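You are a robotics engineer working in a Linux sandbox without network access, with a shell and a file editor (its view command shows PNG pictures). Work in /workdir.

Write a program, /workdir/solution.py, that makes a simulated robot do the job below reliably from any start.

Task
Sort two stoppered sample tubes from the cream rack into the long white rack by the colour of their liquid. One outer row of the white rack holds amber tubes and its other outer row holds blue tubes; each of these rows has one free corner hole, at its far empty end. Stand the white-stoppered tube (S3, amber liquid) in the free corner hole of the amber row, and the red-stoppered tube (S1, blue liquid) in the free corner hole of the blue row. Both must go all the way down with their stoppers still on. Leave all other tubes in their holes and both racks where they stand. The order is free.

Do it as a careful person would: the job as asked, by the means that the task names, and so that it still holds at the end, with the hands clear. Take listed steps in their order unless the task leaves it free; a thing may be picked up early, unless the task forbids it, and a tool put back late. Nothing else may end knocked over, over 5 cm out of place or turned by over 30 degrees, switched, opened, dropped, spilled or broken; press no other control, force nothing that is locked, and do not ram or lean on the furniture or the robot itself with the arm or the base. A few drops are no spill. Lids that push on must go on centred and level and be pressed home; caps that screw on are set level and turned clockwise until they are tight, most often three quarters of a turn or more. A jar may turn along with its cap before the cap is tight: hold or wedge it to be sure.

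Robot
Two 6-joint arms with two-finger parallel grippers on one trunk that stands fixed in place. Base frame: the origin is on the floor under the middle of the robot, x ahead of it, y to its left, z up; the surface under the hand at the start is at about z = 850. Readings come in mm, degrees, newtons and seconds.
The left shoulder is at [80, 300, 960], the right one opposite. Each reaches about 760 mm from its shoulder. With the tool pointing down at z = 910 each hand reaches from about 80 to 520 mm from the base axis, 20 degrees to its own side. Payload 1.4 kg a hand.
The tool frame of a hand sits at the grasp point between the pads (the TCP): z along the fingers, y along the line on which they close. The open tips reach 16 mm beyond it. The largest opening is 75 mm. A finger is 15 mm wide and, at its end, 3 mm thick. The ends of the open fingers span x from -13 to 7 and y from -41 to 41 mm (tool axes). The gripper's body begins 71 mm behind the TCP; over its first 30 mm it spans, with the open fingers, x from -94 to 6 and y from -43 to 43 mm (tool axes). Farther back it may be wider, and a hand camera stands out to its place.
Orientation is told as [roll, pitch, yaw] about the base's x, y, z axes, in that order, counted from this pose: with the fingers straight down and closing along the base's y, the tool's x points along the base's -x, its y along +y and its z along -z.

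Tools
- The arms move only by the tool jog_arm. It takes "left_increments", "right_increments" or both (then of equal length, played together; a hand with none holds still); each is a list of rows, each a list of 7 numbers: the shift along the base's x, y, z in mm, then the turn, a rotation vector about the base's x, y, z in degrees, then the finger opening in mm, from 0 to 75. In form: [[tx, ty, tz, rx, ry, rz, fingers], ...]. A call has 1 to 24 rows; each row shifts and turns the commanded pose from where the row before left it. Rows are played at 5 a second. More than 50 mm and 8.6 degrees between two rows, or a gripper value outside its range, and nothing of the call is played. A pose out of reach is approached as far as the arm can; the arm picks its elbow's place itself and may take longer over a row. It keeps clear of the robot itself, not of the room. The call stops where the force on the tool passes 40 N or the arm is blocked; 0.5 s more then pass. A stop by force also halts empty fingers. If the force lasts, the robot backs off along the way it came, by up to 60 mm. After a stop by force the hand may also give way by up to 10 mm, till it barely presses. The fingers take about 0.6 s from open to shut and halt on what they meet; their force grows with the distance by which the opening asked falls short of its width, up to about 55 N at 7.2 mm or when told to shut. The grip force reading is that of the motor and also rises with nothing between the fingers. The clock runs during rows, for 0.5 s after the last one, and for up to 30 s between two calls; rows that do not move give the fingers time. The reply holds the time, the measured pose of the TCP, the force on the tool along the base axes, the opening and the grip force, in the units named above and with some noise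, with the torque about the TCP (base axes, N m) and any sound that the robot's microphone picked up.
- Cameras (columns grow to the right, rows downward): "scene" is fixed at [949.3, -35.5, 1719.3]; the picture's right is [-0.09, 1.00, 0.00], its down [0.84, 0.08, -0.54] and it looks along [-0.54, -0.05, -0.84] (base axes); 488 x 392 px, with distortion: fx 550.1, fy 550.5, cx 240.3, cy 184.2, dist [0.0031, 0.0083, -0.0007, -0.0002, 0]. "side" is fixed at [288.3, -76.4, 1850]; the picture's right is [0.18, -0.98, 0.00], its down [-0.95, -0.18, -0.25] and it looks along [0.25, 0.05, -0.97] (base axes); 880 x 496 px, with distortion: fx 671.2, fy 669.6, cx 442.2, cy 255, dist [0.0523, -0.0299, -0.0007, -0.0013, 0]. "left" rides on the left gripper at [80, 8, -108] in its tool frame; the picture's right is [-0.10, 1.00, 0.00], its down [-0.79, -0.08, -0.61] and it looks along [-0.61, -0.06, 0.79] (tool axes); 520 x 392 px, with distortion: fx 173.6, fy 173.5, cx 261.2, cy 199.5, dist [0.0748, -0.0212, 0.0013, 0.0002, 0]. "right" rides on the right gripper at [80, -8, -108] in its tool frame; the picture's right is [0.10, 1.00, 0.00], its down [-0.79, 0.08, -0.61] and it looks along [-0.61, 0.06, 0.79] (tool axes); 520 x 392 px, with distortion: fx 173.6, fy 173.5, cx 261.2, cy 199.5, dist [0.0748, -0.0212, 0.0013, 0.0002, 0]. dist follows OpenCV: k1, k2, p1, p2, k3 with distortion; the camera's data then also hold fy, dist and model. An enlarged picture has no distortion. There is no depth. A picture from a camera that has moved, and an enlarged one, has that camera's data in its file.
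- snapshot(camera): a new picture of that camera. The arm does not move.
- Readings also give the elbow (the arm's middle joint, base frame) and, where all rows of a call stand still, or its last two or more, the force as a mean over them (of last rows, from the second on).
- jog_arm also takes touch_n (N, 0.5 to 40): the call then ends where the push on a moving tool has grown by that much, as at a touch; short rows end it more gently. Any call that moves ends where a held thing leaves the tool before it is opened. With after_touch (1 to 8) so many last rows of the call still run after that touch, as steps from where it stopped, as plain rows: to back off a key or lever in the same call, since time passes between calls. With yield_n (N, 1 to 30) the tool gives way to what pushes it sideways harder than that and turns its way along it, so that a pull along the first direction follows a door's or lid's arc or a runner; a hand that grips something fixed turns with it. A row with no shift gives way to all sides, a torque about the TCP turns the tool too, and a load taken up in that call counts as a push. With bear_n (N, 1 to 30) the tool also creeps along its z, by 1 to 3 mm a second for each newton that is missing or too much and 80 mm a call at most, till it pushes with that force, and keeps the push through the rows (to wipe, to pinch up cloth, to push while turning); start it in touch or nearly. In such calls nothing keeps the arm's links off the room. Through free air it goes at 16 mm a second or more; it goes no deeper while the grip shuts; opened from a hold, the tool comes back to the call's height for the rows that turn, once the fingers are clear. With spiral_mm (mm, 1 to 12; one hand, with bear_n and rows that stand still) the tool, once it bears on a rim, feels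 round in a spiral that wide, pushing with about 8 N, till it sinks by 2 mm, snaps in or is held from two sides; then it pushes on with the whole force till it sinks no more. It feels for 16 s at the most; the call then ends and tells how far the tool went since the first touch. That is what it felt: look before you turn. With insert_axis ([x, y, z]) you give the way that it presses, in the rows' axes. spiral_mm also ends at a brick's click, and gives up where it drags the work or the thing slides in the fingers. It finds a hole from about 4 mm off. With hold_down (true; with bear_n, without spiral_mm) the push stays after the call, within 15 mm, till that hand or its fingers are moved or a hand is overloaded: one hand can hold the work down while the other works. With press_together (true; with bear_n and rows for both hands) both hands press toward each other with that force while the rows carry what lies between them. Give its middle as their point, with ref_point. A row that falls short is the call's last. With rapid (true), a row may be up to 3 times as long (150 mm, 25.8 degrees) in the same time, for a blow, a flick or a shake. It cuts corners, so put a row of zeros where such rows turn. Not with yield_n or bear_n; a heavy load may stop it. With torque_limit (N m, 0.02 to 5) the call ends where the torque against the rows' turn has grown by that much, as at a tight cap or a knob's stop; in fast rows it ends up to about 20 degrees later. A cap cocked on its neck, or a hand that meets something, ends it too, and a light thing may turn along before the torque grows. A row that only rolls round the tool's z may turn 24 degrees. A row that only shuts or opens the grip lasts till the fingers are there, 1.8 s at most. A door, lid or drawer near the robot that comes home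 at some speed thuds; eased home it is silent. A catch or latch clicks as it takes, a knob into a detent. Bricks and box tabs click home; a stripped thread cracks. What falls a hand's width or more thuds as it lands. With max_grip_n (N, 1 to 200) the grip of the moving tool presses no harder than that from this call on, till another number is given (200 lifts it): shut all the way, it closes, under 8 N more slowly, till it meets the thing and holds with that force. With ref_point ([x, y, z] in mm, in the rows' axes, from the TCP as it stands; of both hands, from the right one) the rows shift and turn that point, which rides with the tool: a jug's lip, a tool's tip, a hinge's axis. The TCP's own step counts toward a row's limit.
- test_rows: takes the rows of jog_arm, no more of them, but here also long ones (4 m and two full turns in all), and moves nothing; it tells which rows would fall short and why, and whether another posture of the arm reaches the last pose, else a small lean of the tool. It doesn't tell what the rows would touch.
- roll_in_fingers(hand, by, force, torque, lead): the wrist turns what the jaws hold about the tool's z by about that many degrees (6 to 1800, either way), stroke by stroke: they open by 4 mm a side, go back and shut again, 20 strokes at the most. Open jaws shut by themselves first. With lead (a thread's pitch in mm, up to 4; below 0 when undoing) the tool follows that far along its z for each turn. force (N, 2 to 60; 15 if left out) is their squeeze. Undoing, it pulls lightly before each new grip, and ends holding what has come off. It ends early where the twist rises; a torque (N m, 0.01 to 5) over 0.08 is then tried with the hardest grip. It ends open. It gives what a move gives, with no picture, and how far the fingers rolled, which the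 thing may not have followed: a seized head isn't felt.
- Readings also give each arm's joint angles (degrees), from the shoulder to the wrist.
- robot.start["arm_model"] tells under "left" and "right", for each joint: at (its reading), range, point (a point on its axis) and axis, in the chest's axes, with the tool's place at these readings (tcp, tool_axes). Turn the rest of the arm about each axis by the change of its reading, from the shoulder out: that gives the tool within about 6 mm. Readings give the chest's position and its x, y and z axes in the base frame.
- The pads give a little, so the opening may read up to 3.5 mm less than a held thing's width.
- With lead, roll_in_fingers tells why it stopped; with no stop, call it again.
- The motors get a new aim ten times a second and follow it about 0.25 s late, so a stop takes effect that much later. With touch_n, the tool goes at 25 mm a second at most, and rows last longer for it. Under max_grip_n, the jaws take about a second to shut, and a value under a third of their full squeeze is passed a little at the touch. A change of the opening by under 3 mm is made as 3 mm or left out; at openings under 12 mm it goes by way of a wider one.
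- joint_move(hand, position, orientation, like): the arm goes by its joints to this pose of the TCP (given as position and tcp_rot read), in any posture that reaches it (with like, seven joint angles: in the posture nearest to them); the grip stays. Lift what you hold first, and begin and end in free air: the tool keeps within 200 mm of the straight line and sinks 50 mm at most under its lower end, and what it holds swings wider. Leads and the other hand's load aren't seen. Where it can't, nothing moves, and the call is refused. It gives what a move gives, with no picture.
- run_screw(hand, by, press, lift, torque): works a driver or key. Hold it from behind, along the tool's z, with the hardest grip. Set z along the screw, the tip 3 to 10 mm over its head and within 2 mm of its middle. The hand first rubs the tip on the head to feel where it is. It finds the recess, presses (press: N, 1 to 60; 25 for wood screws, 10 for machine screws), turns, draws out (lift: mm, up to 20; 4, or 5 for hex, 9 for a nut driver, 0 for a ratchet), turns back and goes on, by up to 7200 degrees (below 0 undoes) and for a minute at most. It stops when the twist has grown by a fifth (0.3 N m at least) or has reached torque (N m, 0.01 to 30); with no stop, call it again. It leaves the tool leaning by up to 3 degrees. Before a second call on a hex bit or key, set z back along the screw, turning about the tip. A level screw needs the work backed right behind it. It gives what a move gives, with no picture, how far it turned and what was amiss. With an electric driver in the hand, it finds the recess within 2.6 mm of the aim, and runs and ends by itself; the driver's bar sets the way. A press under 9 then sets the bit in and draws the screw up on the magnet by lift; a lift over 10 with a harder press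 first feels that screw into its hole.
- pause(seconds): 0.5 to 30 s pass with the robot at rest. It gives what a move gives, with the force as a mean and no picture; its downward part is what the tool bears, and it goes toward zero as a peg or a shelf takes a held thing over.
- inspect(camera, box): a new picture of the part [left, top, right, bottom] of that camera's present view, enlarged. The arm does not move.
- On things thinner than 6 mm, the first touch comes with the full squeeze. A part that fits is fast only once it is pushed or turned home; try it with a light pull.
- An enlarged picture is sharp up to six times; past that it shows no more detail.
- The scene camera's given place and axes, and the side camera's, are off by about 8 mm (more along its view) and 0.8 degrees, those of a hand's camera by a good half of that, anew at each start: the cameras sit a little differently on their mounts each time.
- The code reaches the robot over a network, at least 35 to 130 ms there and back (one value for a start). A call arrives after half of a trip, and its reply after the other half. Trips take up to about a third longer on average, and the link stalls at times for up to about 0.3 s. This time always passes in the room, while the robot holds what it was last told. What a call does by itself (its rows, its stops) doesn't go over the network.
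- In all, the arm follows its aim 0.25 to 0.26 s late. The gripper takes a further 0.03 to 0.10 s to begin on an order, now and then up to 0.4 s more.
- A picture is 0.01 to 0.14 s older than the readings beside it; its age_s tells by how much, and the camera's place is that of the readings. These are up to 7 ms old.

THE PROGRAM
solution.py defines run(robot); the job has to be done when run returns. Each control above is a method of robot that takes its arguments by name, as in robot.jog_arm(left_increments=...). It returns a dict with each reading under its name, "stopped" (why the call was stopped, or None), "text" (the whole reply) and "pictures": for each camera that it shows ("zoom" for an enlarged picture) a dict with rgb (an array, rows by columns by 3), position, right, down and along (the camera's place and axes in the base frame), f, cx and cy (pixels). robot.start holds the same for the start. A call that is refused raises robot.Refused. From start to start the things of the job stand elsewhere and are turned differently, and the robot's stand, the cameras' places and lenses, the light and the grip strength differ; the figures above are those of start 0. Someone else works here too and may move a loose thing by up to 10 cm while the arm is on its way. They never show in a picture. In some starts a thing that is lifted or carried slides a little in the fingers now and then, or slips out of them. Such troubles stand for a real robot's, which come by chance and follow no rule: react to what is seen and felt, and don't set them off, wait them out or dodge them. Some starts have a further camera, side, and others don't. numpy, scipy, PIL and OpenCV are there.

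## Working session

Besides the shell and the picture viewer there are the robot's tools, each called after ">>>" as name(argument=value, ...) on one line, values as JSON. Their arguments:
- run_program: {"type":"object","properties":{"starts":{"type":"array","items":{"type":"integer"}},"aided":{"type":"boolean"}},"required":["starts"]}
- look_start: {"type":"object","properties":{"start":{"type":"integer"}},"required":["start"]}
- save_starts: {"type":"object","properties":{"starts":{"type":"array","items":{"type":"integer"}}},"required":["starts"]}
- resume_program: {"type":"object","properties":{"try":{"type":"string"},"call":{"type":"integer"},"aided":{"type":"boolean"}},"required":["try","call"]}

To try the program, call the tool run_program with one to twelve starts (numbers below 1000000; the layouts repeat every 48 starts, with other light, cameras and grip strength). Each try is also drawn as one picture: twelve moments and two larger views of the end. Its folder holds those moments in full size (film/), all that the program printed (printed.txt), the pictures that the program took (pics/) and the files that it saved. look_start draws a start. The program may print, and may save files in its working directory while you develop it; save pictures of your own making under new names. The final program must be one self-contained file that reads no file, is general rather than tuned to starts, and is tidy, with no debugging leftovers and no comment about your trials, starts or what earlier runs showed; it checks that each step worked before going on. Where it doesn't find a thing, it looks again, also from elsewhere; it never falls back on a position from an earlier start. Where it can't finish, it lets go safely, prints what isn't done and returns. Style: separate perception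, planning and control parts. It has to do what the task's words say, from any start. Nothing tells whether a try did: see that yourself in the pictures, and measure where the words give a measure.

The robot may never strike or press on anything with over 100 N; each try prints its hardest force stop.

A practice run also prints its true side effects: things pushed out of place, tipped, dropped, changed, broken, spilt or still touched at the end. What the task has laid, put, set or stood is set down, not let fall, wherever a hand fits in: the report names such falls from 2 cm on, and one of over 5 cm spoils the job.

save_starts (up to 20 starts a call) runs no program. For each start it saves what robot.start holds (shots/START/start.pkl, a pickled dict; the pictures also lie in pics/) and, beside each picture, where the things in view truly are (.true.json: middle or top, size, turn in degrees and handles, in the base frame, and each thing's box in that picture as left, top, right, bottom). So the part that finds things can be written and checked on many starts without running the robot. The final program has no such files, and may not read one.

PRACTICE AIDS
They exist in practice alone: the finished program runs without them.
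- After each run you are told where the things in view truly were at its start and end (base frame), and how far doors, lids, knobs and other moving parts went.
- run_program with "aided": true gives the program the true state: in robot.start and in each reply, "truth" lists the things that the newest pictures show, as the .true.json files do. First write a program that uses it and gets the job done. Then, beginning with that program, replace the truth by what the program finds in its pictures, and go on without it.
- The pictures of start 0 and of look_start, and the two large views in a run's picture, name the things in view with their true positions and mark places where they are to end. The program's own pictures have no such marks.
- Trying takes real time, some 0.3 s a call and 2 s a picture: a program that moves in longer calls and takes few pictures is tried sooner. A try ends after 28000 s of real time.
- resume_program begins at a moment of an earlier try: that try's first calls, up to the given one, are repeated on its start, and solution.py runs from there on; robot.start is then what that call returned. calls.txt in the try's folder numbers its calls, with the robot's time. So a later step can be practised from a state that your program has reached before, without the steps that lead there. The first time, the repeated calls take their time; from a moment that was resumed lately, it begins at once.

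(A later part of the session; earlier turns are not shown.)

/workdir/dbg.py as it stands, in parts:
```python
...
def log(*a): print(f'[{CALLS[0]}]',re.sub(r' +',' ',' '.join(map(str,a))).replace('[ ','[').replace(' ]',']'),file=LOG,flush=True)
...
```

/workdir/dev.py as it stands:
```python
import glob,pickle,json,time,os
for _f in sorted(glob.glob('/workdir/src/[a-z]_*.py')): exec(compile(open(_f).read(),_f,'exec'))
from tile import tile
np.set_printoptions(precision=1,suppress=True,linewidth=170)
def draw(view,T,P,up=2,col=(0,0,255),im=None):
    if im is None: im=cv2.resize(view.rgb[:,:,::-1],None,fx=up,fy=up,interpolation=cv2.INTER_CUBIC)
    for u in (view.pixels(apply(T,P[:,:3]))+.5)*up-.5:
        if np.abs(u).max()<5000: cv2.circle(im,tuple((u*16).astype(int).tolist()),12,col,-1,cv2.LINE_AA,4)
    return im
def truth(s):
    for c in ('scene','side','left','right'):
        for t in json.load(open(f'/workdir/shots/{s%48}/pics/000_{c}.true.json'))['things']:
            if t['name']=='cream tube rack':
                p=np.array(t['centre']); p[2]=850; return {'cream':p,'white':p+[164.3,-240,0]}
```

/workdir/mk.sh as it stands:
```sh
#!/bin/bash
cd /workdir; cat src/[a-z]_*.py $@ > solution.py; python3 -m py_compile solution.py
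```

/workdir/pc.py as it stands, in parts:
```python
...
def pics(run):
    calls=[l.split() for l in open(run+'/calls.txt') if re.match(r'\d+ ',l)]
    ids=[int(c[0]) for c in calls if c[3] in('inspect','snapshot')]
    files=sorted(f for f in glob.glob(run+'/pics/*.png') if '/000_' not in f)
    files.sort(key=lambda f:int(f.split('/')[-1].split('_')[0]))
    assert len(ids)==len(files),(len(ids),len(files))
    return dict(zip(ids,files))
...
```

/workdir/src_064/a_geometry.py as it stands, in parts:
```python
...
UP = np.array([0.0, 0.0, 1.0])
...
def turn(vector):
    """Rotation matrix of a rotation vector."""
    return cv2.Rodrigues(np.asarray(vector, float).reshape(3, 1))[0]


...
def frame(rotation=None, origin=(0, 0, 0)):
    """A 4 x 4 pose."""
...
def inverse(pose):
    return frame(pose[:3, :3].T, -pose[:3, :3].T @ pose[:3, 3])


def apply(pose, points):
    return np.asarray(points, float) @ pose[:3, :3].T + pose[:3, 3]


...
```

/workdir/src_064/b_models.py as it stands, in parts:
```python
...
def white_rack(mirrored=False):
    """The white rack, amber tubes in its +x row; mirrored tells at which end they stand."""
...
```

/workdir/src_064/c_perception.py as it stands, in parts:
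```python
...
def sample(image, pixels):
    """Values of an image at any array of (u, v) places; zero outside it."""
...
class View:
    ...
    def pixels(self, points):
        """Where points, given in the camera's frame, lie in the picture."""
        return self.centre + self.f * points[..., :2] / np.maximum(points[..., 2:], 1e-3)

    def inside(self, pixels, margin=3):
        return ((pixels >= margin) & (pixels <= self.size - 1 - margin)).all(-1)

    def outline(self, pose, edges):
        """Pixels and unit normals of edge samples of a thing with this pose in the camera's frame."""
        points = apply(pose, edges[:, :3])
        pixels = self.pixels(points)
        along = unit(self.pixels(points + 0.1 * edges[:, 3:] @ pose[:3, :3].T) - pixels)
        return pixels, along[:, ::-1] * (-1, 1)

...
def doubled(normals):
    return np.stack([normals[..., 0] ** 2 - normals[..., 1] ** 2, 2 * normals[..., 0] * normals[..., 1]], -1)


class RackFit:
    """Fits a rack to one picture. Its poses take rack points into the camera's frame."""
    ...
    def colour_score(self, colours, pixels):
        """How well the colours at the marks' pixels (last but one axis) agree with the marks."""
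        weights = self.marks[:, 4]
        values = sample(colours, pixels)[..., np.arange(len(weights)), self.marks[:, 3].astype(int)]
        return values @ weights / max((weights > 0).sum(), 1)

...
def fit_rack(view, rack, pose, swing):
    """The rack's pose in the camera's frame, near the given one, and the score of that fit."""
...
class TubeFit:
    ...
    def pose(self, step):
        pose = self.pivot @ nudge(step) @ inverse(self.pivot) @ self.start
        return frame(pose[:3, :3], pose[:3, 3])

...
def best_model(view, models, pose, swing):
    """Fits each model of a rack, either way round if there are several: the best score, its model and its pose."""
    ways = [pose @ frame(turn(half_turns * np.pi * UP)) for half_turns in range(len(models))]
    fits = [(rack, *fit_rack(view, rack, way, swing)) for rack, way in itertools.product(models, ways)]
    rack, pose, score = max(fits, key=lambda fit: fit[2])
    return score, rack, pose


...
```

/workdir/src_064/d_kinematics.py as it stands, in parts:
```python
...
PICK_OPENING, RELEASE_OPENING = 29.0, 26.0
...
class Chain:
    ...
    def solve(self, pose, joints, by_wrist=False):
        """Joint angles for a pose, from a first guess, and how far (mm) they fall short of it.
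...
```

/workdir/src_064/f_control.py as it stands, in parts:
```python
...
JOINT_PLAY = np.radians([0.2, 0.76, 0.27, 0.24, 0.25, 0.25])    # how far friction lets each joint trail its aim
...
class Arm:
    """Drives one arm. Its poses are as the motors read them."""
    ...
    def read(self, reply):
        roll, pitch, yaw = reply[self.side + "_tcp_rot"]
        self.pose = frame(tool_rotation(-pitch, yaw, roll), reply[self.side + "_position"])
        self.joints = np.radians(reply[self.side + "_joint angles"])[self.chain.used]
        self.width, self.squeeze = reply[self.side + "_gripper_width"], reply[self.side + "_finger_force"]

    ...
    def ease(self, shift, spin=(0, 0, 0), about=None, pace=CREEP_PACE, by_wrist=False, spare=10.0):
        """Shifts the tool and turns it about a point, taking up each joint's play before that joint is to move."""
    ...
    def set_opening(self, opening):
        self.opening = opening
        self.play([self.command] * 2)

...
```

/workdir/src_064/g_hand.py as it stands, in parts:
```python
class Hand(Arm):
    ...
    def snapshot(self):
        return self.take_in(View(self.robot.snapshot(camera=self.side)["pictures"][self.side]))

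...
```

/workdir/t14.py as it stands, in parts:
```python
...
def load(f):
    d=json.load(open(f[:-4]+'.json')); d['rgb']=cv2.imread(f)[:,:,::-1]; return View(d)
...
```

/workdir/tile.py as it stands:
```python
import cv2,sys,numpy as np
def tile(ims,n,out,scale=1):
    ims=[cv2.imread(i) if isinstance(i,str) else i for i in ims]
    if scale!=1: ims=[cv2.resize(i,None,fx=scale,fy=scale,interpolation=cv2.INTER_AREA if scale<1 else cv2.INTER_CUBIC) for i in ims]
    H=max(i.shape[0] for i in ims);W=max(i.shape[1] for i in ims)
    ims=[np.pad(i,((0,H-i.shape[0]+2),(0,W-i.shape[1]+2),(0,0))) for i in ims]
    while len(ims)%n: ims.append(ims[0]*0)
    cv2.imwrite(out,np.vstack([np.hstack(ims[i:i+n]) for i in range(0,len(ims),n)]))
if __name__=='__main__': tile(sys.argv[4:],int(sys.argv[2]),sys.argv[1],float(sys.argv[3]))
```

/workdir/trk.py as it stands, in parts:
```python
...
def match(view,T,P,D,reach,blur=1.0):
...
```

```bash
cd /workdir && cat pc.py; cat > t60.py <<'E'
from t14 import *
import re,sys
def cases(run):
    P=pics('runs/'+run); L=open(f'runs/{run}/log.txt').read().splitlines()
    out=[]
    for i,l in enumerate(L):
        if '>> align' in l:
            side=re.search(r'placing (\w)',[x for x in L[:i] if 'placing' in x][-1]).group(1)
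            m=[re.match(rf'\[(\d+)\] {side} white .*place \[(.*?)\] tilt \[(.*?)\]',x) for x in L[:i]]; m=[x for x in m if x][-1]
            c=int(re.match(r'\[(\d+)\]',l).group(1))
            place,tilt=[np.array(m.group(k).split(),float) for k in (2,3)]
            out.append((P[int(m.group(1))],P.get(c+2),place,tilt))
    return out
if __name__=='__main__':
  R=[]
  for run in sys.argv[1:]:
    for f0,f1,place,tilt in cases(run)[:1]:
        if not f1: continue
        row=[]
        v=load(f0); cam=frame(turn(np.radians(tilt))@v.pose[:3,:3],v.pose[:3,3])
        sc,rack,p=best_model(v,[white_rack(),white_rack(True)],inverse(cam)@frame(None,place),0.12)
        W=v.pose@p
        for f in (f0,f1):
            v=load(f); p,s=fit_rack(v,rack,inverse(v.pose)@W,0.08)
            g=np.sqrt((v.gx**2+v.gy**2).sum(-1)); F=RackFit(v,rack,p); px,n=v.outline(p,F.edges); ins=v.inside(px)
            e=sample(g,px)
            row.append(f's {s:.2f} noise {1e3*np.percentile(g,25):.1f} rim {1e3*np.median(e[ins&F.is_rim]):.0f} edge {1e3*np.median(e[ins&~F.is_rim]):.0f}')
            R.append((run,f,p,rack))
        print(run[4:],' | '.join(row),flush=True)
  pickle.dump(R,open('t60.pkl','wb'))
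E
time python3 t60.py $(ls runs | grep -E "^064|^058")
```

```text
"""tile the pictures taken at given call numbers: pc.py RUN scale cols call..."""
import sys,glob,cv2,re
from tile import tile
def pics(run):
    calls=[l.split() for l in open(run+'/calls.txt') if re.match(r'\d+ ',l)]
    ids=[int(c[0]) for c in calls if c[3] in('inspect','snapshot')]
    files=sorted(f for f in glob.glob(run+'/pics/*.png') if '/000_' not in f)
    files.sort(key=lambda f:int(f.split('/')[-1].split('_')[0]))
    assert len(ids)==len(files),(len(ids),len(files))
    return dict(zip(ids,files))
if __name__=='__main__':
    ims=[]; run=None
    for a in sys.argv[3:]:
        if not a.isdigit(): run='runs/'+a; P=pics(run); continue
        im=cv2.imread(P[int(a)])
        if 'scene' not in P[int(a)] and 'side' not in P[int(a)]: im=im[::-1,::-1].copy()
        cv2.putText(im,a,(4,16),0,.55,(0,255,0),2); ims.append(im)
    tile(ims,int(sys.argv[2]),'v/a.png',float(sys.argv[1]))
start1 s 0.89 noise 10.7 rim 137 edge 110 | s 0.97 noise 10.0 rim 146 edge 87
start2 s 0.79 noise 6.4 rim 84 edge 64 | s 0.90 noise 6.0 rim 80 edge 45
start31 s 0.81 noise 7.5 rim 85 edge 77 | s 0.94 noise 6.9 rim 99 edge 60
start33 s 0.83 noise 5.4 rim 94 edge 73 | s 0.95 noise 5.7 rim 89 edge 58
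start39 s 0.91 noise 7.8 rim 145 edge 124 | s 0.98 noise 7.4 rim 146 edge 102
start4 s 1.01 noise 5.1 rim 124 edge 88 | s 0.90 noise 4.1 rim 158 edge 108
start5 s 0.93 noise 5.7 rim 116 edge 86 | s 0.86 noise 4.0 rim 107 edge 85
start6 s 1.05 noise 9.4 rim 113 edge 99 | s 1.00 noise 8.8 rim 119 edge 90
start7 s 0.93 noise 4.8 rim 102 edge 78 | s 0.94 noise 4.7 rim 99 edge 55
start149 s 0.93 noise 4.6 rim 123 edge 86 | s 0.87 noise 3.0 rim 117 edge 93
start16011 s 0.87 noise 6.4 rim 132 edge 120 | s 1.01 noise 5.8 rim 139 edge 90
start196827 s 0.64 noise 4.3 rim 57 edge 51 | s 0.81 noise 3.8 rim 56 edge 42
start24039 s 0.88 noise 7.7 rim 109 edge 97 | s 0.96 noise 8.0 rim 113 edge 84
start267 s 0.86 noise 5.5 rim 127 edge 107 | s 1.01 noise 5.0 rim 128 edge 93
start30757 s 0.85 noise 4.7 rim 118 edge 104 | s 1.00 noise 4.3 rim 105 edge 63
start3413 s 0.72 noise 8.0 rim 78 edge 62 | s 0.78 noise 5.8 rim 90 edge 65
start3731 s 0.63 noise 5.7 rim 39 edge 44 | s 0.39 noise 3.7 rim 39 edge 62
start421 s 0.76 noise 9.9 rim 84 edge 74 | s 0.96 noise 8.9 rim 97 edge 63
start432037 s 0.64 noise 8.2 rim 76 edge 63 | s 0.81 noise 7.4 rim 76 edge 46
start43205 s 0.91 noise 8.2 rim 125 edge 91 | s 0.84 noise 5.9 rim 116 edge 79
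start607 s 0.88 noise 9.0 rim 147 edge 125 | s 0.97 noise 7.4 rim 158 edge 90
real	1m19.477s
user	2m29.570s
sys	0m0.950s
```

```bash
cd /workdir && cat > t61.py <<'E'
from t14 import *
import pickle
R=pickle.load(open('t60.pkl','rb'))
ims=[]
for run,f,p,rack in R:
    if run in('064_start3731',):
        v=load(f); F=RackFit(v,rack,p); px,n=v.outline(p,F.edges); ins=v.inside(px)
        ag=(sample(v.field,px)*doubled(n)).sum(1)
        print(run,f,len(px),ins.sum(),'rim',ag[ins&F.is_rim].mean(),'edge',ag[ins&~F.is_rim].mean(),'col',F.colour_score(v.colours,v.pixels(apply(p,F.marks[:,:3]))))
        im=cv2.resize(v.rgb[:,:,::-1],None,fx=2,fy=2,interpolation=cv2.INTER_CUBIC)
        im=np.clip((im.astype(float)-80)*2.5,0,255).astype(np.uint8)
        ims.append(im.copy()); ims.append(draw(v,p,F.edges,im=im))
tile(ims,2,'v/a.png',0.85)
E
python3 t61.py
```

```text
064_start3731 runs/064_start3731/pics/105_zoom.png 1557 1557 rim 0.19931824389713365 edge 0.5815056811894942 col 0.9997397696270662
064_start3731 runs/064_start3731/pics/114_zoom.png 1165 910 rim 0.15673777357000365 edge 0.6260543921552443 col 0.4114799557947645
```

View /workdir/v/a.png

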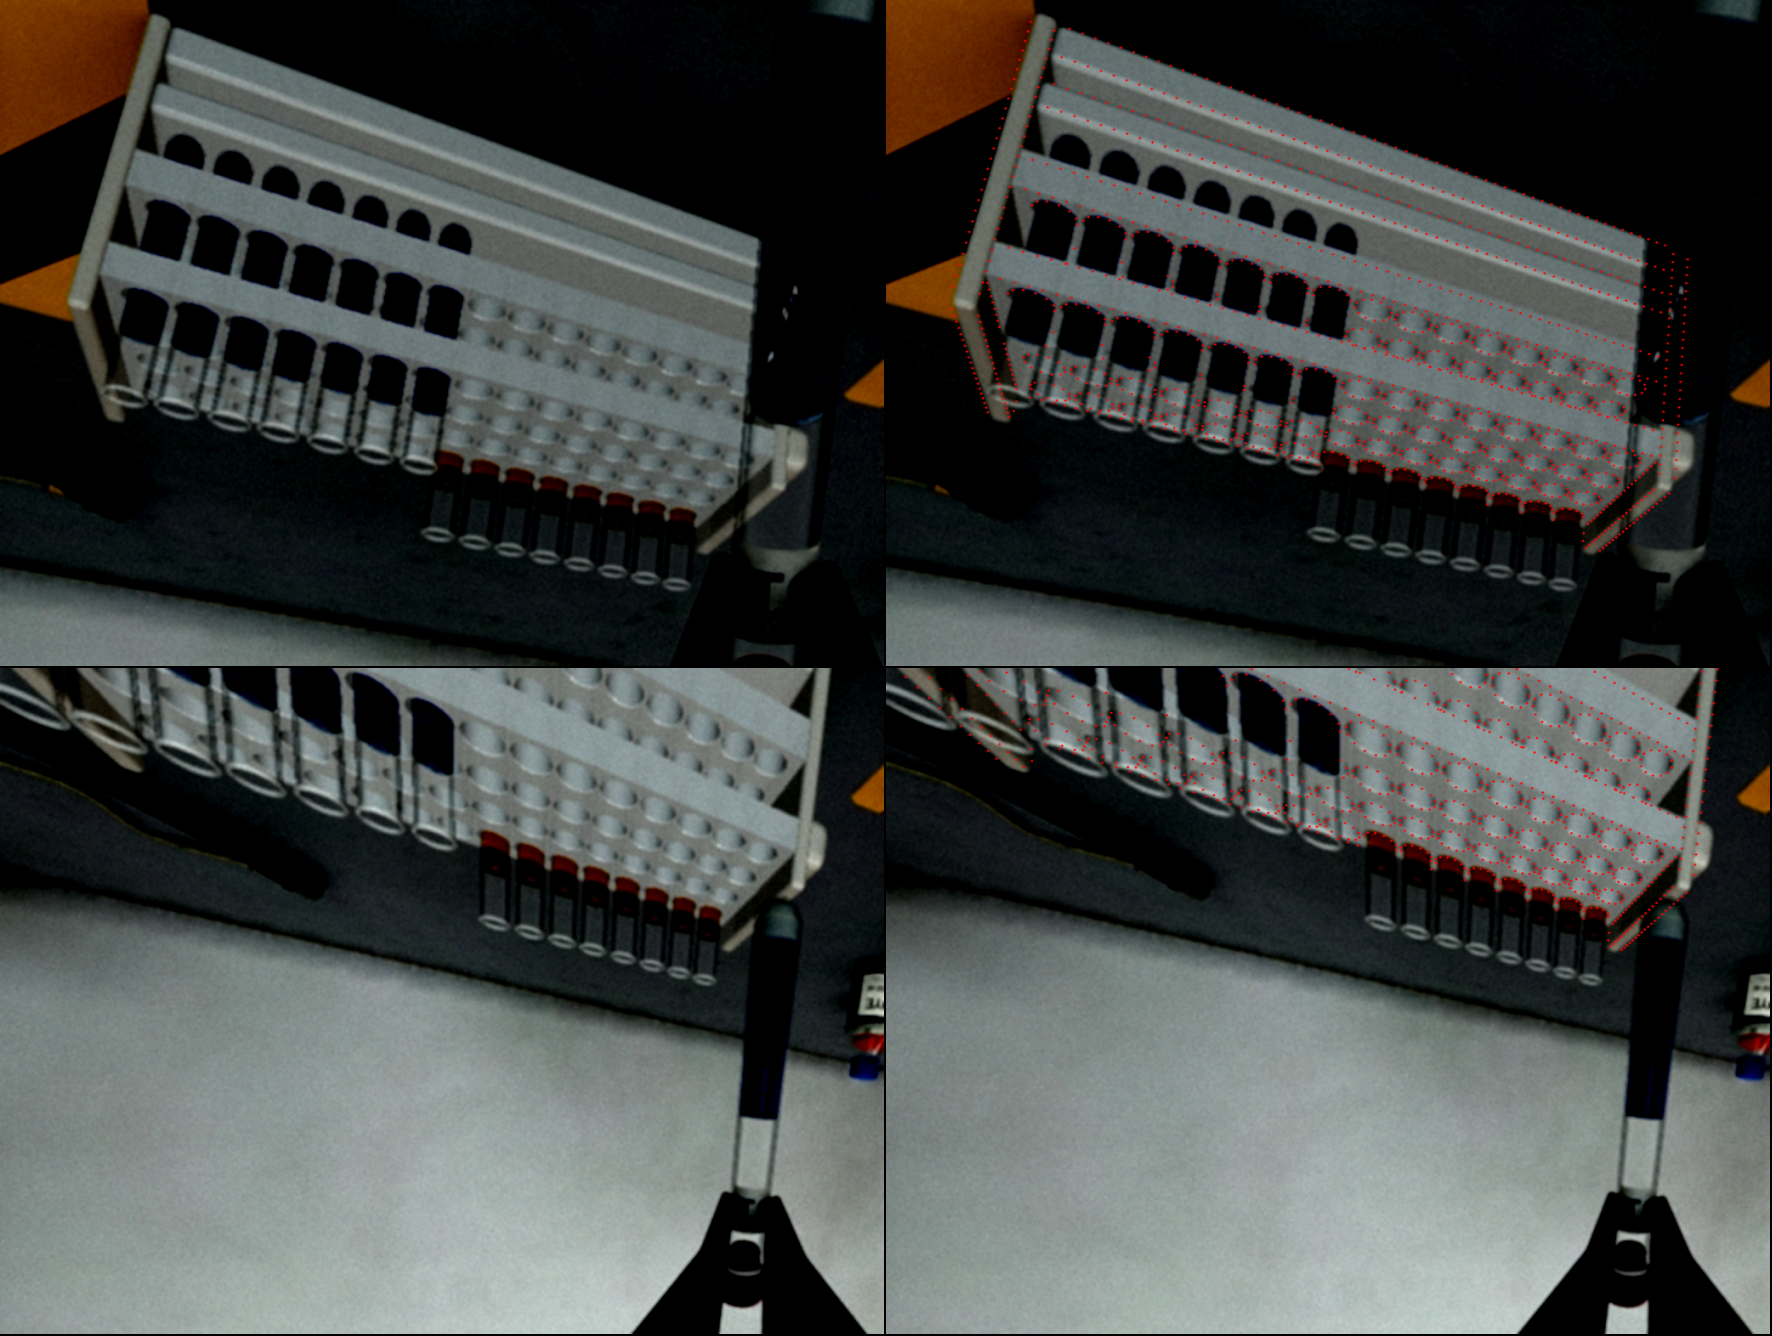

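```bash
cd /workdir && sed -n 253,275p runs/064_start16011/calls.txt | tr '\n' ';'; grep -v "^\[[0-9]*\]  *t[ur][bi]" runs/064_start16011/log.txt | cut -c1-175 | grep -v "\] [CM] " | grep -v cream | head -50; python3 pc.py 1 3 064_start16011 253 257 261 265 266 271
```

```text
253 276.4 s inspect;254 276.5 s inspect;255 276.7 s inspect;256 278.9 s jog_arm;257 279.1 s inspect;258 279.2 s inspect;259 279.4 s inspect;260 281.6 s jog_arm;261 281.7 s inspect;262 282.1 s inspect;263 282.2 s inspect;264 284.2 s jog_arm;265 284.4 s inspect;266 284.5 s inspect;267 284.7 s inspect;268 286.5 s jog_arm;269 291.2 s jog_arm;270 293.6 s jog_arm;271 293.8 s inspect;272 298.5 s jog_arm;[3] mount left True [84.3 7.9 -113.6]
[6] mount right True [81.3 -8. -105.5]
[10] models [0.88]
[12] models [0.75, 0.75, 0.73, 0.73]
[12] search ['side', 'scene'] white [789.3 -47.2 850.]
[16] models [0.48, 0.43, 0.32, 0.35]
[17] models [1.07, 0.81, 0.43, 0.61]
[26] glass [0.79, -0.03, 0.3, 0.5, 0.01, 0.54, -0.03, 0.03, 0.68, 0.37, 0.69, 0.25]
[26] glass [0.44, 0.18, 0.13, 0.48, 0.21, 0.61, -0.06, 0.16, 0.72, 0.07, 0.67, 0.4]
[26] contents [[-13.0, -65.0], [-13.0, 13.0], [-13.0, 65.0], [13.0, -13.0], [13.0, 39.0]] {0: [-13.0, 65.0], 1: [-13.0, 13.0]}
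[26] plan left 55 (68, 0) True
[26] plan right 838 (80, -8) True
[30] plan left 55 (68, 0) True
[30] >> pick
[45] GRIP 11.6 18.9
[48] GRIP 11.6 18.8
[51] GRIP 12.0 7.2
[54] GRIP 11.6 16.8
[57] GRIP 11.6 17.5
[60] GRIP 11.8 10.5
[61] << pick None
[61] >> lift_out
[73] << draw_out None
[76] held 65.5 [-9.9 0.7 85.9] z 998 11.8 8.2
[76] << draw_out None
[76] << lift_out None
[76] >> place
[79] l white [0.45, 0.88] tip [-298.3 107.2 75.] lean [27.5 -9.6] lead [2.9 -2.5 -3.6] w 11.6 spare 16 place [785.4 -48.5 848.6] tilt [1.5 -0.8 0.]
[82] held 65.2 [-10.4 0.4 86.] z 1106 11.6 6.9
[85] r white [0.65, 1.03] grip pt [-238.4 -224.6 234.2] pitch 63.8 lead [1.6 1.5 -5.9] w 75.0 spare 33 place [793.4 -54.5 850.2] tilt [0.4 -0.4 0.]
[85] placing left 54 p88 a16 now 65 spare 21 rel 11
[85] >> swing
[89] held 63.6 [-10.5 0.3 88.2] z 952 11.6 6.8
[92] held 63.3 [-10.9 0.3 88.2] z 950 11.6 6.5
[95] held 63.0 [-11. 0.4 88.2] z 946 11.6 7.0
[98] held 63.3 [-10.9 0.3 88.2] z 943 11.6 6.5
[101] held 62.9 [-10.9 0.3 88.3] z 941 11.6 7.1
[104] held 63.2 [-10.9 0.2 88.2] z 938 11.6 6.6
[107] held 62.9 [-10.9 0.4 88.3] z 934 11.6 6.1
[110] held 62.7 [-11.1 0.5 88.3] z 933 11.6 6.8
[113] held 64.6 [-11.5 0.5 87.8] z 931 11.6 6.9
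[116] held 68.9 [-11.1 0.5 87.1] z 929 11.6 6.5
[119] held 72.5 [-11.7 0.5 86.2] z 925 11.6 6.6
[122] held 76.9 [-11.3 0.8 85.6] z 922 11.6 6.6
[125] held 81.7 [-10.9 0.7 84.8] z 917 11.6 6.5
[128] held 85.2 [-10.7 0.7 84.2] z 912 11.6 6.4
[131] held 87.2 [-10.3 0.7 84.] z 911 11.6 6.6
[134] held 87.7 [-10.2 0.7 84.] z 925 11.4 7.0
[134] << swing None
[137] l white [0.45, 0.87] tip [-322.9 112. 93.3] lean [43.2 -14.6] lead [3.1 0.1 -4.5] w 11.4 spare 18 place [786.8 -45.4 848.5] tilt [1.5 -0.8 0.]
```

View /workdir/v/a.png

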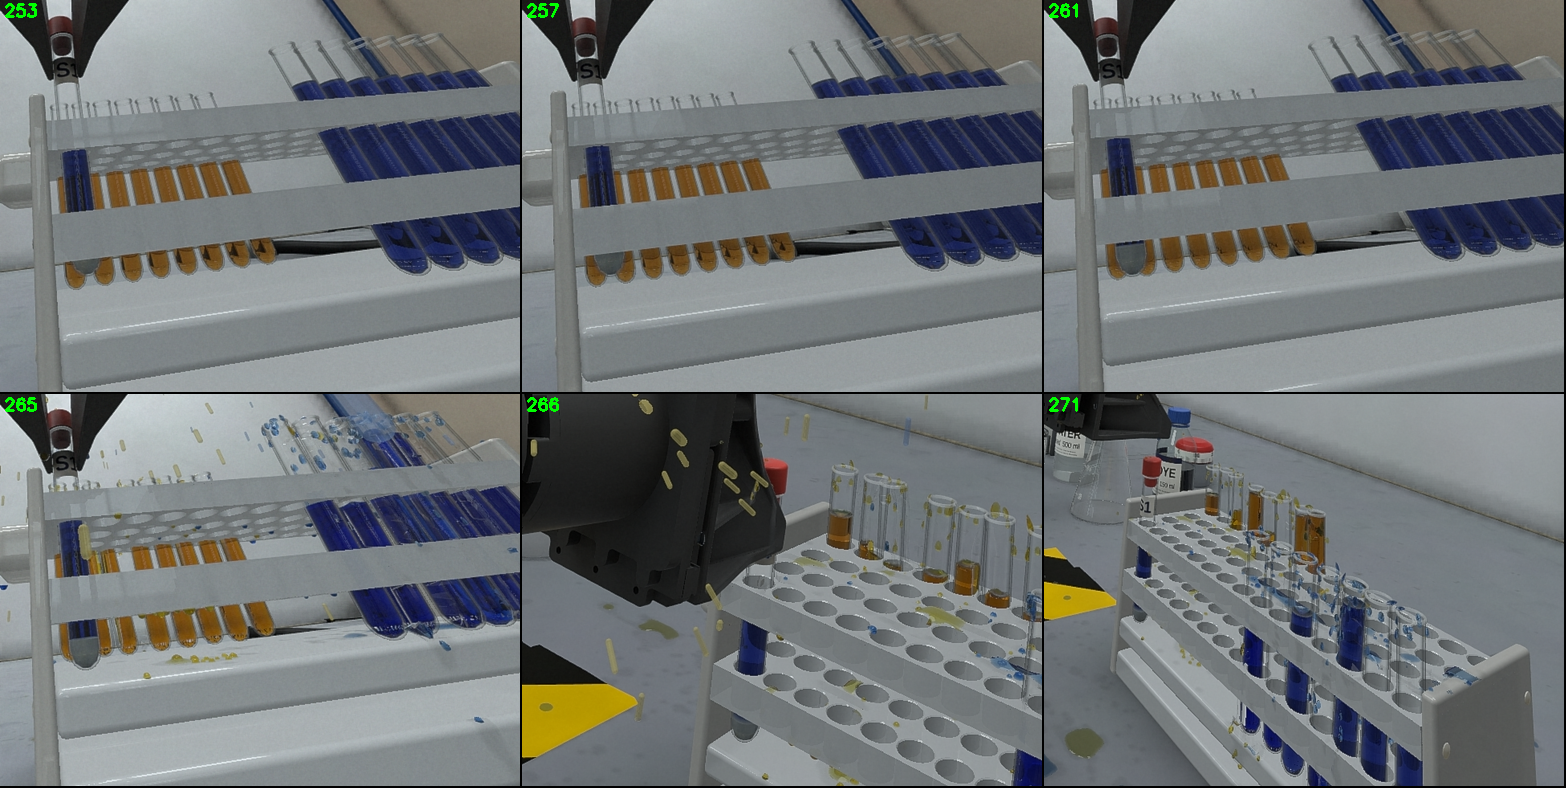

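```bash
cd /workdir && python3 - <<'E'
from pc import *
import numpy as np
P=pics('runs/064_start16011')
ims=[]
for c in (254,258,262,266):
    im=cv2.imread(P[c])[::-1,::-1]
    im=im[60:300,100:340]
    im=(255*(im/255.)**0.6).astype(np.uint8)
    ims.append(cv2.resize(im,None,fx=3,fy=3,interpolation=cv2.INTER_CUBIC))
tile(ims,2,'v/a.png',1)
E
```

```text
(no output)
```

View /workdir/v/a.png

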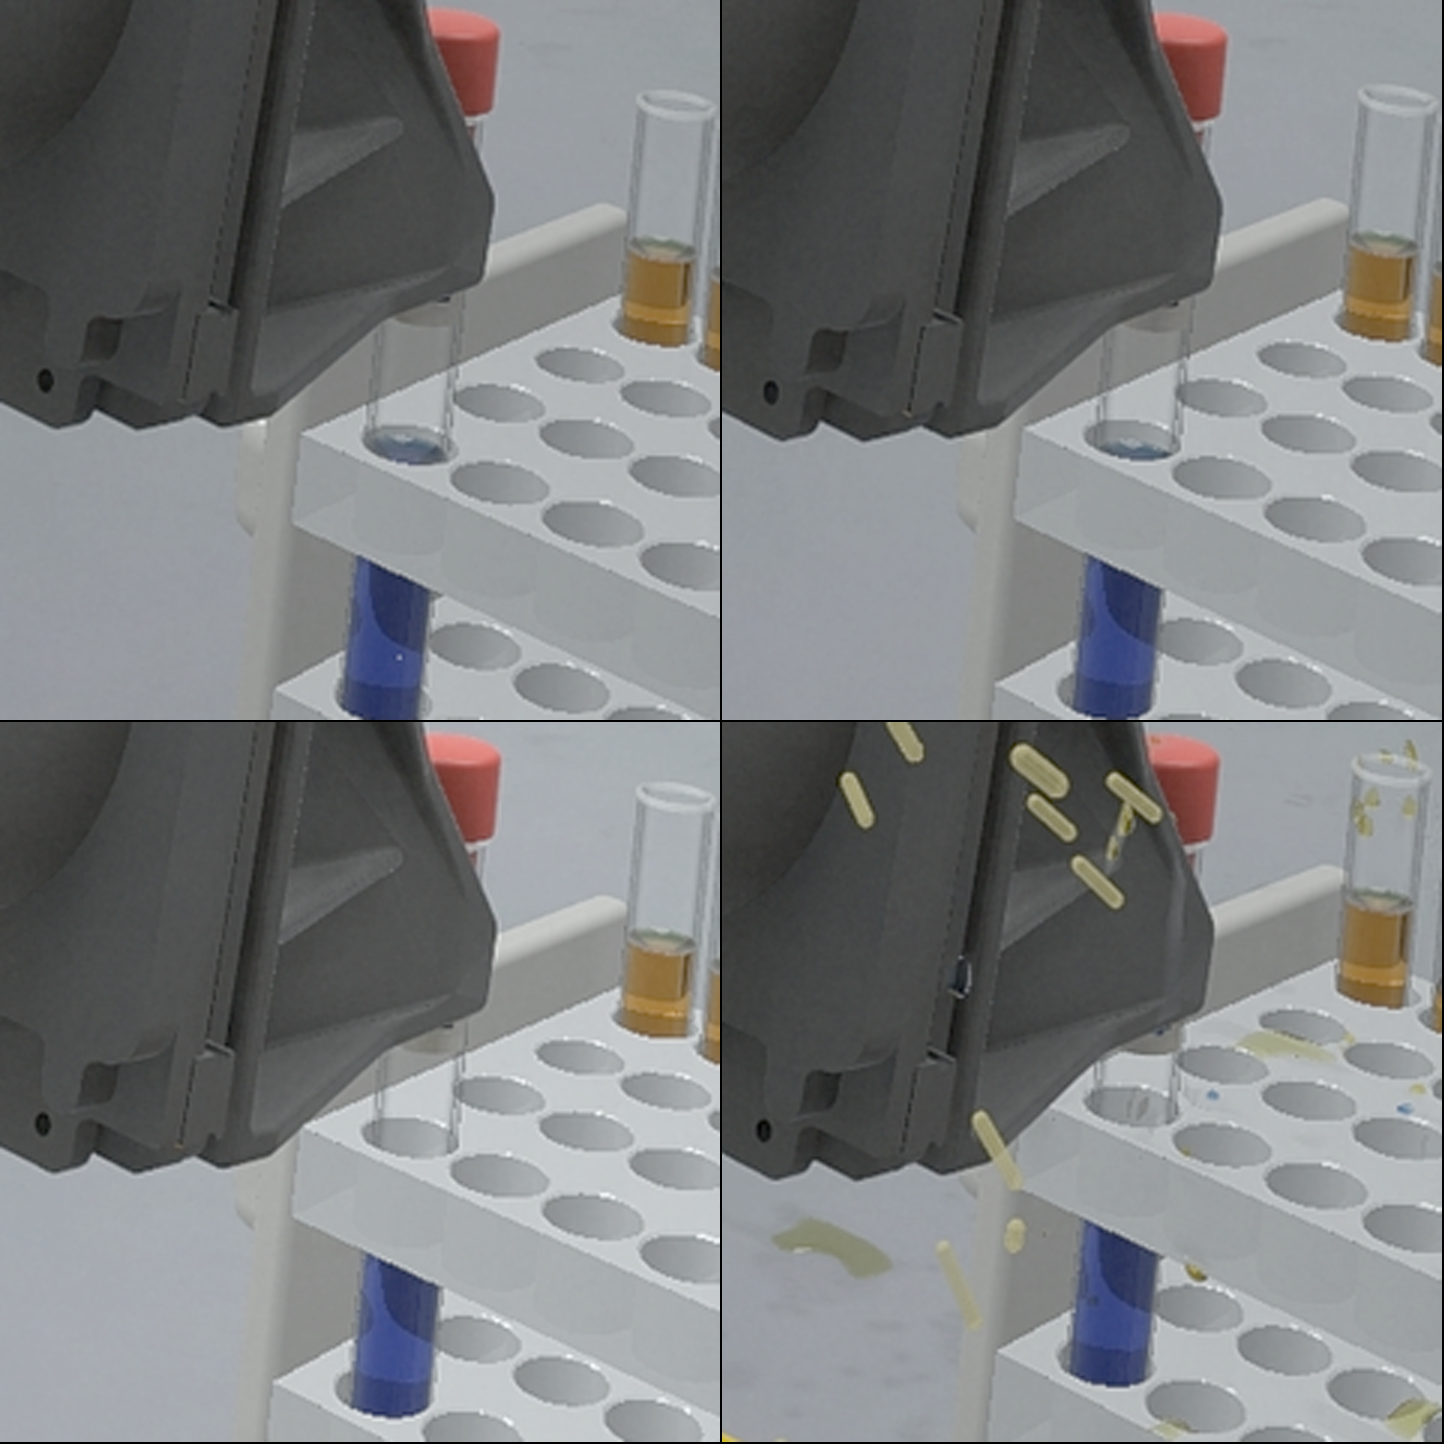

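```bash
cd /workdir && cat > t62.py <<'E'
import re,glob,sys,numpy as np
rows=[]
for f in sorted(glob.glob('runs/0[56]*/log.txt')):
    L=open(f).read().splitlines(); last=[]; pl=''
    for l in L:
        if '] M ' in l: last.append(l)
        if 'placing' in l: pl=re.search(r'placing (\w).* (p\d+ a-?\d+)',l)
        if '<< let_go' in l and last:
            m=re.search(r'M (\S+) . dz (\S+) z (\S+).* in \[(.*?)\] sp (\S+) sq (\S+) low (\S+)',last[-1])
            if m and pl: rows.append((float(m.group(3))+66,f[5:-8],m.group(1),m.group(2),m.group(5),m.group(6),m.group(7),pl.group(1),pl.group(2),m.group(4)))
            last=[]
rows.sort()
print(len(rows),np.percentile([r[0] for r in rows],[5,25,50,75,95]))
for r in rows[:32]: print('over seat %.1f %s cmd %s dz %s sp %s sq %s low %s %s %s in %s'%r)
E
python3 t62.py
```

```text
49 [ 6.08 11.6  15.4  26.9  39.4 ]
over seat 2.1 064_start43205 cmd -4.5 dz -6.3 sp 34 sq 7.1 low 2 r p89 a0 in -13.7 -6.1 89.6
over seat 4.0 064_start16011 cmd -2.7 dz -4.5 sp 25 sq 6.4 low 5 l p86 a16 in -11. 1. 87.9
over seat 4.8 058_start5 cmd -6.0 dz -11.4 sp 25 sq 8.1 low 4 r p85 a0 in -10.9 -4.6 88.9
over seat 8.0 058_start39 cmd -2.3 dz -3.4 sp 55 sq 7.7 low 9 l p75 a16 in -13.3 1.1 86.1
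over seat 8.7 061_start5 cmd -3.2 dz -2.2 sp 26 sq 7.1 low 7 r p87 a0 in -9.9 -4.5 85.
over seat 8.9 064_start421 cmd -3.0 dz -5.5 sp 33 sq 5.4 low 11 l p90 a16 in -9.3 0.8 81.1
over seat 9.0 061_start20 cmd -4.0 dz -4.2 sp 116 sq 6.6 low 8 r p69 a0 in -6.4 -5.2 89.6
over seat 9.1 058_start7 cmd -4.4 dz -4.9 sp 95 sq 6.7 low 8 l p69 a0 in -10.7 -2.8 90.2
over seat 9.4 061_start2 cmd -2.6 dz -4.8 sp 178 sq 5.9 low 11 l p71 a16 in -13.6 0.5 84.7
over seat 10.2 064_start3413 cmd -5.6 dz -6.4 sp 28 sq 7.0 low 9 r p85 a0 in -14.3 -5.9 84.
over seat 11.6 064_start149 cmd -2.0 dz -1.4 sp 28 sq 10.0 low 11 r p86 a0 in -13.7 -5.6 81.7
over seat 11.6 064_start267 cmd -3.2 dz -4.2 sp 32 sq 8.8 low 12 l p89 a16 in -9.2 0.6 79.9
over seat 11.6 064_start607 cmd -2.9 dz -3.3 sp 45 sq 6.8 low 11 l p69 a8 in -8.6 -0.2 85.3
over seat 12.1 060_start38 cmd -5.2 dz -5.9 sp 107 sq 6.1 low 11 l p66 a24 in -9.4 2. 86.5
over seat 12.1 064_start196827 cmd -2.1 dz -2.7 sp 29 sq 7.7 low 13 l p87 a16 in -10.5 0.4 79.5
over seat 12.3 058_start7 cmd -2.1 dz -1.4 sp 203 sq 7.4 low 12 l p70 a0 in -10.7 -4.4 85.1
over seat 12.7 058_start6 cmd -2.5 dz -2.7 sp 179 sq 6.3 low 13 l p70 a8 in -13.1 -1.1 83.1
over seat 12.9 061_start20 cmd -4.6 dz -5.6 sp 107 sq 6.3 low 12 l p72 a-24 in -12.1 3.8 84.2
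over seat 13.2 058_start33 cmd -4.5 dz -5.1 sp 158 sq 6.9 low 12 l p68 a24 in -8.8 1.2 84.6
over seat 13.7 060_start38 cmd -3.6 dz -3.7 sp 144 sq 6.1 low 13 r p68 a0 in -6. -4.5 84.2
over seat 13.8 061_start2 cmd -4.2 dz -5.2 sp 112 sq 5.8 low 13 r p67 a0 in -6.4 -5.2 83.8
over seat 14.2 060_start23 cmd -4.1 dz -4.2 sp 152 sq 7.8 low 13 l p68 a16 in -7.9 -0. 83.7
over seat 14.3 060_start8 cmd -4.9 dz -6.2 sp 114 sq 7.1 low 13 l p70 a24 in -12.5 3.3 83.3
over seat 15.3 060_start16 cmd -4.6 dz -4.8 sp 175 sq 7.6 low 14 l p69 a8 in -10.2 -1.1 82.8
over seat 15.4 060_start16 cmd -3.4 dz -3.1 sp 37 sq 8.8 low 15 l p73 a0 in -9. 0.6 86.8
over seat 15.5 064_start432037 cmd -2.8 dz -2.1 sp 34 sq 6.3 low 14 l p91 a16 in -7.4 0.4 77.4
over seat 15.6 061_start16 cmd -3.2 dz -2.3 sp 169 sq 7.3 low 14 l p68 a8 in -8.9 -0.8 82.9
over seat 16.2 064_start30757 cmd -4.5 dz -4.4 sp 27 sq 6.2 low 14 l p86 a16 in -8.2 0.6 78.2
over seat 16.5 060_start8 cmd -6.0 dz -6.8 sp 127 sq 7.8 low 15 r p72 a-8 in -8.6 -7.4 84.1
over seat 16.7 061_start16 cmd -2.2 dz -1.7 sp 109 sq 7.0 low 16 r p73 a-8 in -10.9 -9. 85.4
over seat 17.2 060_start23 cmd -4.3 dz -5.0 sp 112 sq 6.6 low 17 r p68 a-8 in -7.9 -6.8 80.3
over seat 17.5 064_start24039 cmd -2.9 dz -3.6 sp 43 sq 6.4 low 18 r p77 a0 in -10.2 -8.7 86.3
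```

```bash
cd /workdir && cat x_rise.py; cat src/d_kinematics.py | head -60
```

```text
MODE='new'
def run(robot):
    st=pickle.load(open('/workdir/shots/5/start.pkl','rb')); now=robot.start
    class R:
        start={**st,**{k:v for k,v in now.items() if k not in('pictures','arm_model')}}
        def __getattr__(s,n): return getattr(robot,n)
    arm=Arm(R(),'right'); arm.opening=26.0
    ch=arm.chain; j=arm.joints
    d=ch.solve(frame(None,-3*UP)@ch.pose(j),j)[0]-j
    arm.slack=JOINT_PLAY*np.clip(d/np.radians(.05),-1,1)
    print('joints',np.degrees(j),'spare',round(ch.spare_reach(ch.pose(j)),1),'z',arm.pose[2,3])
    old=arm.play
    def play(c,**o):
        print('aims',[np.degrees(ch.solve(p,j)[0]-j)[1:4].round(1).tolist() for p in c[:5]]); t=time.time(); old(c,**o); print('real',round(time.time()-t,1))
    arm.play=play
    if MODE=='old': arm.ease(45*UP,pace=2.5)
    else: arm.rise(45.0)
    print(arm.pose[:3,3])


# ----------------------------------------------------------------------------- planning

STRAIGHTEST_ELBOW = np.radians(20.0)
LEAST_SPARE = 3.0       # with less reach to spare, an arm sways and can't be steered finely
GRIP_POINT = np.array([FINGER_EDGE, 0.0, 13.5])     # where a held tube crosses the fingers' lower edge
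PAD_LEVEL = 80.0        # about where the pads hold a tube, over its bottom
PICK_OPENING, RELEASE_OPENING = 29.0, 26.0
MOST_DROP = 45.0        # where the hand doesn't fit in farther, a tube slides the rest of the way down
TRAVEL_Z = TABLE_Z + 265.0      # a hand at this height carries a tube over everything in the racks


class Chain:
    """Kinematics of one arm, from the model that the robot gives."""

    def __init__(self, start, hand):
        model = start["arm_model"][hand]
        chest = frame(np.array(start["chest axes"]).T, start["chest position"])
        self.used = [i for i, (low, high) in enumerate(model["range"]) if high > low]
        self.home = np.radians(model["at"])[self.used]
        self.limits = np.radians(model["range"])[self.used]
        self.points = apply(chest, model["point"])[self.used]
        self.axes = unit(np.array(model["axis"])[self.used] @ chest[:3, :3].T)
        self.tool = chest @ frame(np.array(model["tool_axes"]).T, model["tcp"])
        self.base = self.points[0] * (1, 1, 0)
        shoulder, elbow, wrist, _, hand_joint = self.points[1:]
        hub = hand_joint + self.axes[5] * ((self.points[4] - hand_joint) @ self.axes[5])
        self.hub = apply(inverse(self.tool), hub)       # where the last two axes meet
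        self.link = np.linalg.norm(hub - wrist)
        self.span = np.linalg.norm(elbow - shoulder) + np.linalg.norm(wrist - elbow) - 3.5

    def forward(self, joints):
        """The tool's pose, the Jacobian, and a point on each joint's axis."""
        pose, points, axes = np.eye(4), np.empty((6, 3)), np.empty((6, 3))
        for i, angle in enumerate(joints - self.home):
            points[i], axes[i] = apply(pose, self.points[i]), pose[:3, :3] @ self.axes[i]
            pose = pose @ nudge(np.r_[0, 0, 0, self.axes[i] * angle], self.points[i])
        pose = pose @ self.tool
        return pose, np.r_[np.cross(axes, pose[:3, 3] - points).T, axes.T], points

    def pose(self, joints):
        return self.forward(joints)[0]

    def solve(self, pose, joints, by_wrist=False):
        """Joint angles for a pose, from a first guess, and how far (mm) they fall short of it.

        By the wrist, the first joint stays as it is and the tool turns about the vertical instead.
        """
        weights = np.array([1.0, 1.0, 1.0, 200.0, 200.0, 0.0 if by_wrist else 200.0])
        low, high = self.limits.T + [[0.03], [-0.03]]
        low[2] = STRAIGHTEST_ELBOW
        for _ in range(40):
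            reached, jacobian, _ = self.forward(joints)
            error = difference(pose, reached) * weights
            if np.abs(error).max() < 0.02:
                break
            jacobian = jacobian * weights[:, None]
            jacobian[:, 0] *= not by_wrist
            step = np.linalg.solve(jacobian.T @ jacobian + 4 * np.eye(6), jacobian.T @ error)
```

```bash
cd /workdir && cat > x_seat.py <<'E'


def run(robot):
    st=pickle.load(open('/workdir/shots/27/start.pkl','rb')); now=robot.start
    class R:
        start={**st,**{k:v for k,v in now.items() if k not in('pictures','arm_model')}}
        def __getattr__(s,n): return getattr(robot,n)
    arm=Arm(R(),'left'); arm.opening=0.0
    ch=arm.chain; j=arm.joints
    d=ch.solve(frame(None,-3*UP)@ch.pose(j),j)[0]-j
    arm.slack=JOINT_PLAY*np.clip(d/np.radians(.05),-1,1)
    z0=arm.pose[2,3]
    def tube():
        r=robot.snapshot(camera='right')
        return [t for t in r['truth'] if 'S1' in t['name'] and 'stopper' not in t['name'].split()[-1]][:1]
    def step(dz,tag):
        t=time.time(); arm.ease(dz*UP,by_wrist=True,spare=3); t=time.time()-t
        T=tube()
        print(tag,dz,'hand dz %.1f'%(arm.pose[2,3]-z0),'real %.1f'%t,[x.get('centre') for x in T],arm.squeeze)
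        return t>15
    print(tube())
    for i in range(14):
        if step(-1.0,'creep'): return
        if arm.pose[2,3]-z0<-9.5: break
    for k in range(2):
        if step(6.0,'up'): return
        if step(-3.5,'down'): return
        if step(-3.5,'down'): return
    arm.set_opening(RELEASE_OPENING)
    for i in range(14):
        if step(-1.0,'open'): return
E
./mk.sh dbg.py x_seat.py
```

```text
(no output)
```

>>> resume_program(try="064_start16011", call=263, aided=true)

```text
start 16011: the program ran to its end; ended at 319 s after 41 calls; force stops 0; side effects: spilled 31 ml or g; sample is still touched; something was spilt; picture: runs/065_start16011/film.png
truly, at the start (base frame, mm): sample tube middle [612.0, 204.0, 905.0], turned -90.0 degrees; white rack back row hole 15 top [822.0, -156.0, 887.0], turned -90.0 degrees; sample tube middle [612.0, 256.0, 905.0], turned -90.0 degrees; white rack front row hole 1 top [756.0, 56.0, 887.0], turned -90.0 degrees; tube stopper middle [612.0, 256.0, 957.0], turned -90.0 degrees; tube stopper middle [612.0, 204.0, 957.0], turned -90.0 degrees; glass test tube middle [637.0, 229.0, 905.0], turned -90.0 degrees; cream tube rack middle [625.0, 190.0, 881.0], turned -90.0 degrees; glass test tube middle [637.0, 178.0, 905.0], turned -90.0 degrees; blank tube middle [612.0, 126.0, 905.0], turned -90.0 degrees; vortex mixer speed dial middle [578.0, 598.0, 883.0], turned to 0.0 degrees (shut 0.0, open 140.0); controller power switch middle [637.0, -594.0, 913.0], turned to -9.0 degrees (shut -9.0, open 9.0); glass test tube middle [758.0, -156.0, 937.0], turned -90.0 degrees; lab beaker middle [780.0, 390.0, 897.0], turned -70.0 degrees; vortex mixer mode dial middle [578.0, 653.0, 883.0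], turned to 50.0 degrees (shut 0.0, open 100.0); glass test tube middle [758.0, -141.0, 937.0], turned -90.0 degrees
truly, at the end (base frame, mm): sample tube middle [612.0, 204.0, 905.0], turned -90.0 degrees; white rack back row hole 15 top [822.0, -157.0, 887.0], turned -90.0 degrees; sample tube middle [758.0, 56.0, 937.0], turned -74.0 degrees; white rack front row hole 1 top [757.0, 56.0, 887.0], turned -90.0 degrees; tube stopper middle [758.0, 56.0, 989.0], turned -74.0 degrees; glass test tube middle [821.0, 63.0, 937.0], turned -108.0 degrees; glass test tube middle [823.0, 43.0, 937.0], turned -55.0 degrees; glass test tube middle [821.0, 26.0, 939.0], turned -72.0 degrees; glass test tube middle [821.0, 13.0, 937.0], turned -108.0 degrees; glass test tube middle [821.0, -8.0, 937.0], turned -54.0 degrees; glass test tube middle [822.0, -21.0, 938.0], turned -144.0 degrees; glass test tube middle [823.0, -38.0, 937.0], turned -90.0 degrees; glass test tube middle [757.0, -65.0, 937.0], turned -109.0 degrees; glass test tube middle [822.0, -47.0, 938.0], turned -90.0 degrees; white test tube rack middle [789.0, -41.0, 908.0], turned -90.0 degrees; glass test tube middle [758.0, -84.0, 937.0], turned -90.0 degrees
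truly, parts that move: vortex mixer speed dial turns from 0 (shut) to 140 (open) degrees: 0 at the start, 0 to 0 on the way, 0 at the end; controller power switch turns from -9 (shut) to 9 (open) degrees: -9 at the start, -9 to -9 on the way, -9 at the end; vortex mixer mode dial turns from 0 (shut) to 100 (open) degrees: 50 at the start, 50 to 50 on the way, 50 at the end; vortex mixer cup slides from 0 (shut) to 3 (open) mm: -0 at the start, -0 to -0 on the way, -0 at the end; colorimeter power switch turns from -9 (shut) to 9 (open) degrees: -9 at the start, -9 to -9 on the way, -9 at the end; colorimeter filter dial turns from 0 (shut) to 110 (open) degrees: 0 at the start, 0 to 0 on the way, 0 at the end; controller mode selector turns from 0 (shut) to 60 (open) degrees: 0 at the start, 0 to 0 on the way, 0 at the end; colorimeter read button slides from 0 (shut) to 2 (open) mm: -0 at the start, -0 to -0 on the way, -0 at the end
[]
creep -1.0 hand dz -2.7 real 2.7 [] 6.7
creep -1.0 hand dz -3.9 real 2.1 [] 6.1
creep -1.0 hand dz -4.3 real 1.8 [] 6.4
creep -1.0 hand dz -5.8 real 1.8 [] 6.8
creep -1.0 hand dz -6.3 real 2.2 [] 7.1
creep -1.0 hand dz -6.7 real 2.1 [] 6.1
creep -1.0 hand dz -7.0 real 3.2 [] 6.4
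creep -1.0 hand dz -7.2 real 3.8 [] 6.6
creep -1.0 hand dz -7.2 real 3.5 [] 6.6
creep -1.0 hand dz -7.3 real 2.4 [] 6.5
creep -1.0 hand dz -7.4 real 2.8 [] 7.0
creep -1.0 hand dz -7.4 real 2.3 [] 7.4
creep -1.0 hand dz -7.5 real 2.4 [] 6.6
creep -1.0 hand dz -7.5 real 2.7 [] 6.6
up 6.0 hand dz -5.9 real 4.1 [] 6.5
down -3.5 hand dz -6.7 real 2.8 [] 6.8
down -3.5 hand dz -7.3 real 4.0 [] 6.9
up 6.0 hand dz -6.0 real 5.9 [] 7.5
down -3.5 hand dz -7.3 real 4.4 [] 6.7
down -3.5 hand dz -7.5 real 40.3 [] 6.6
```

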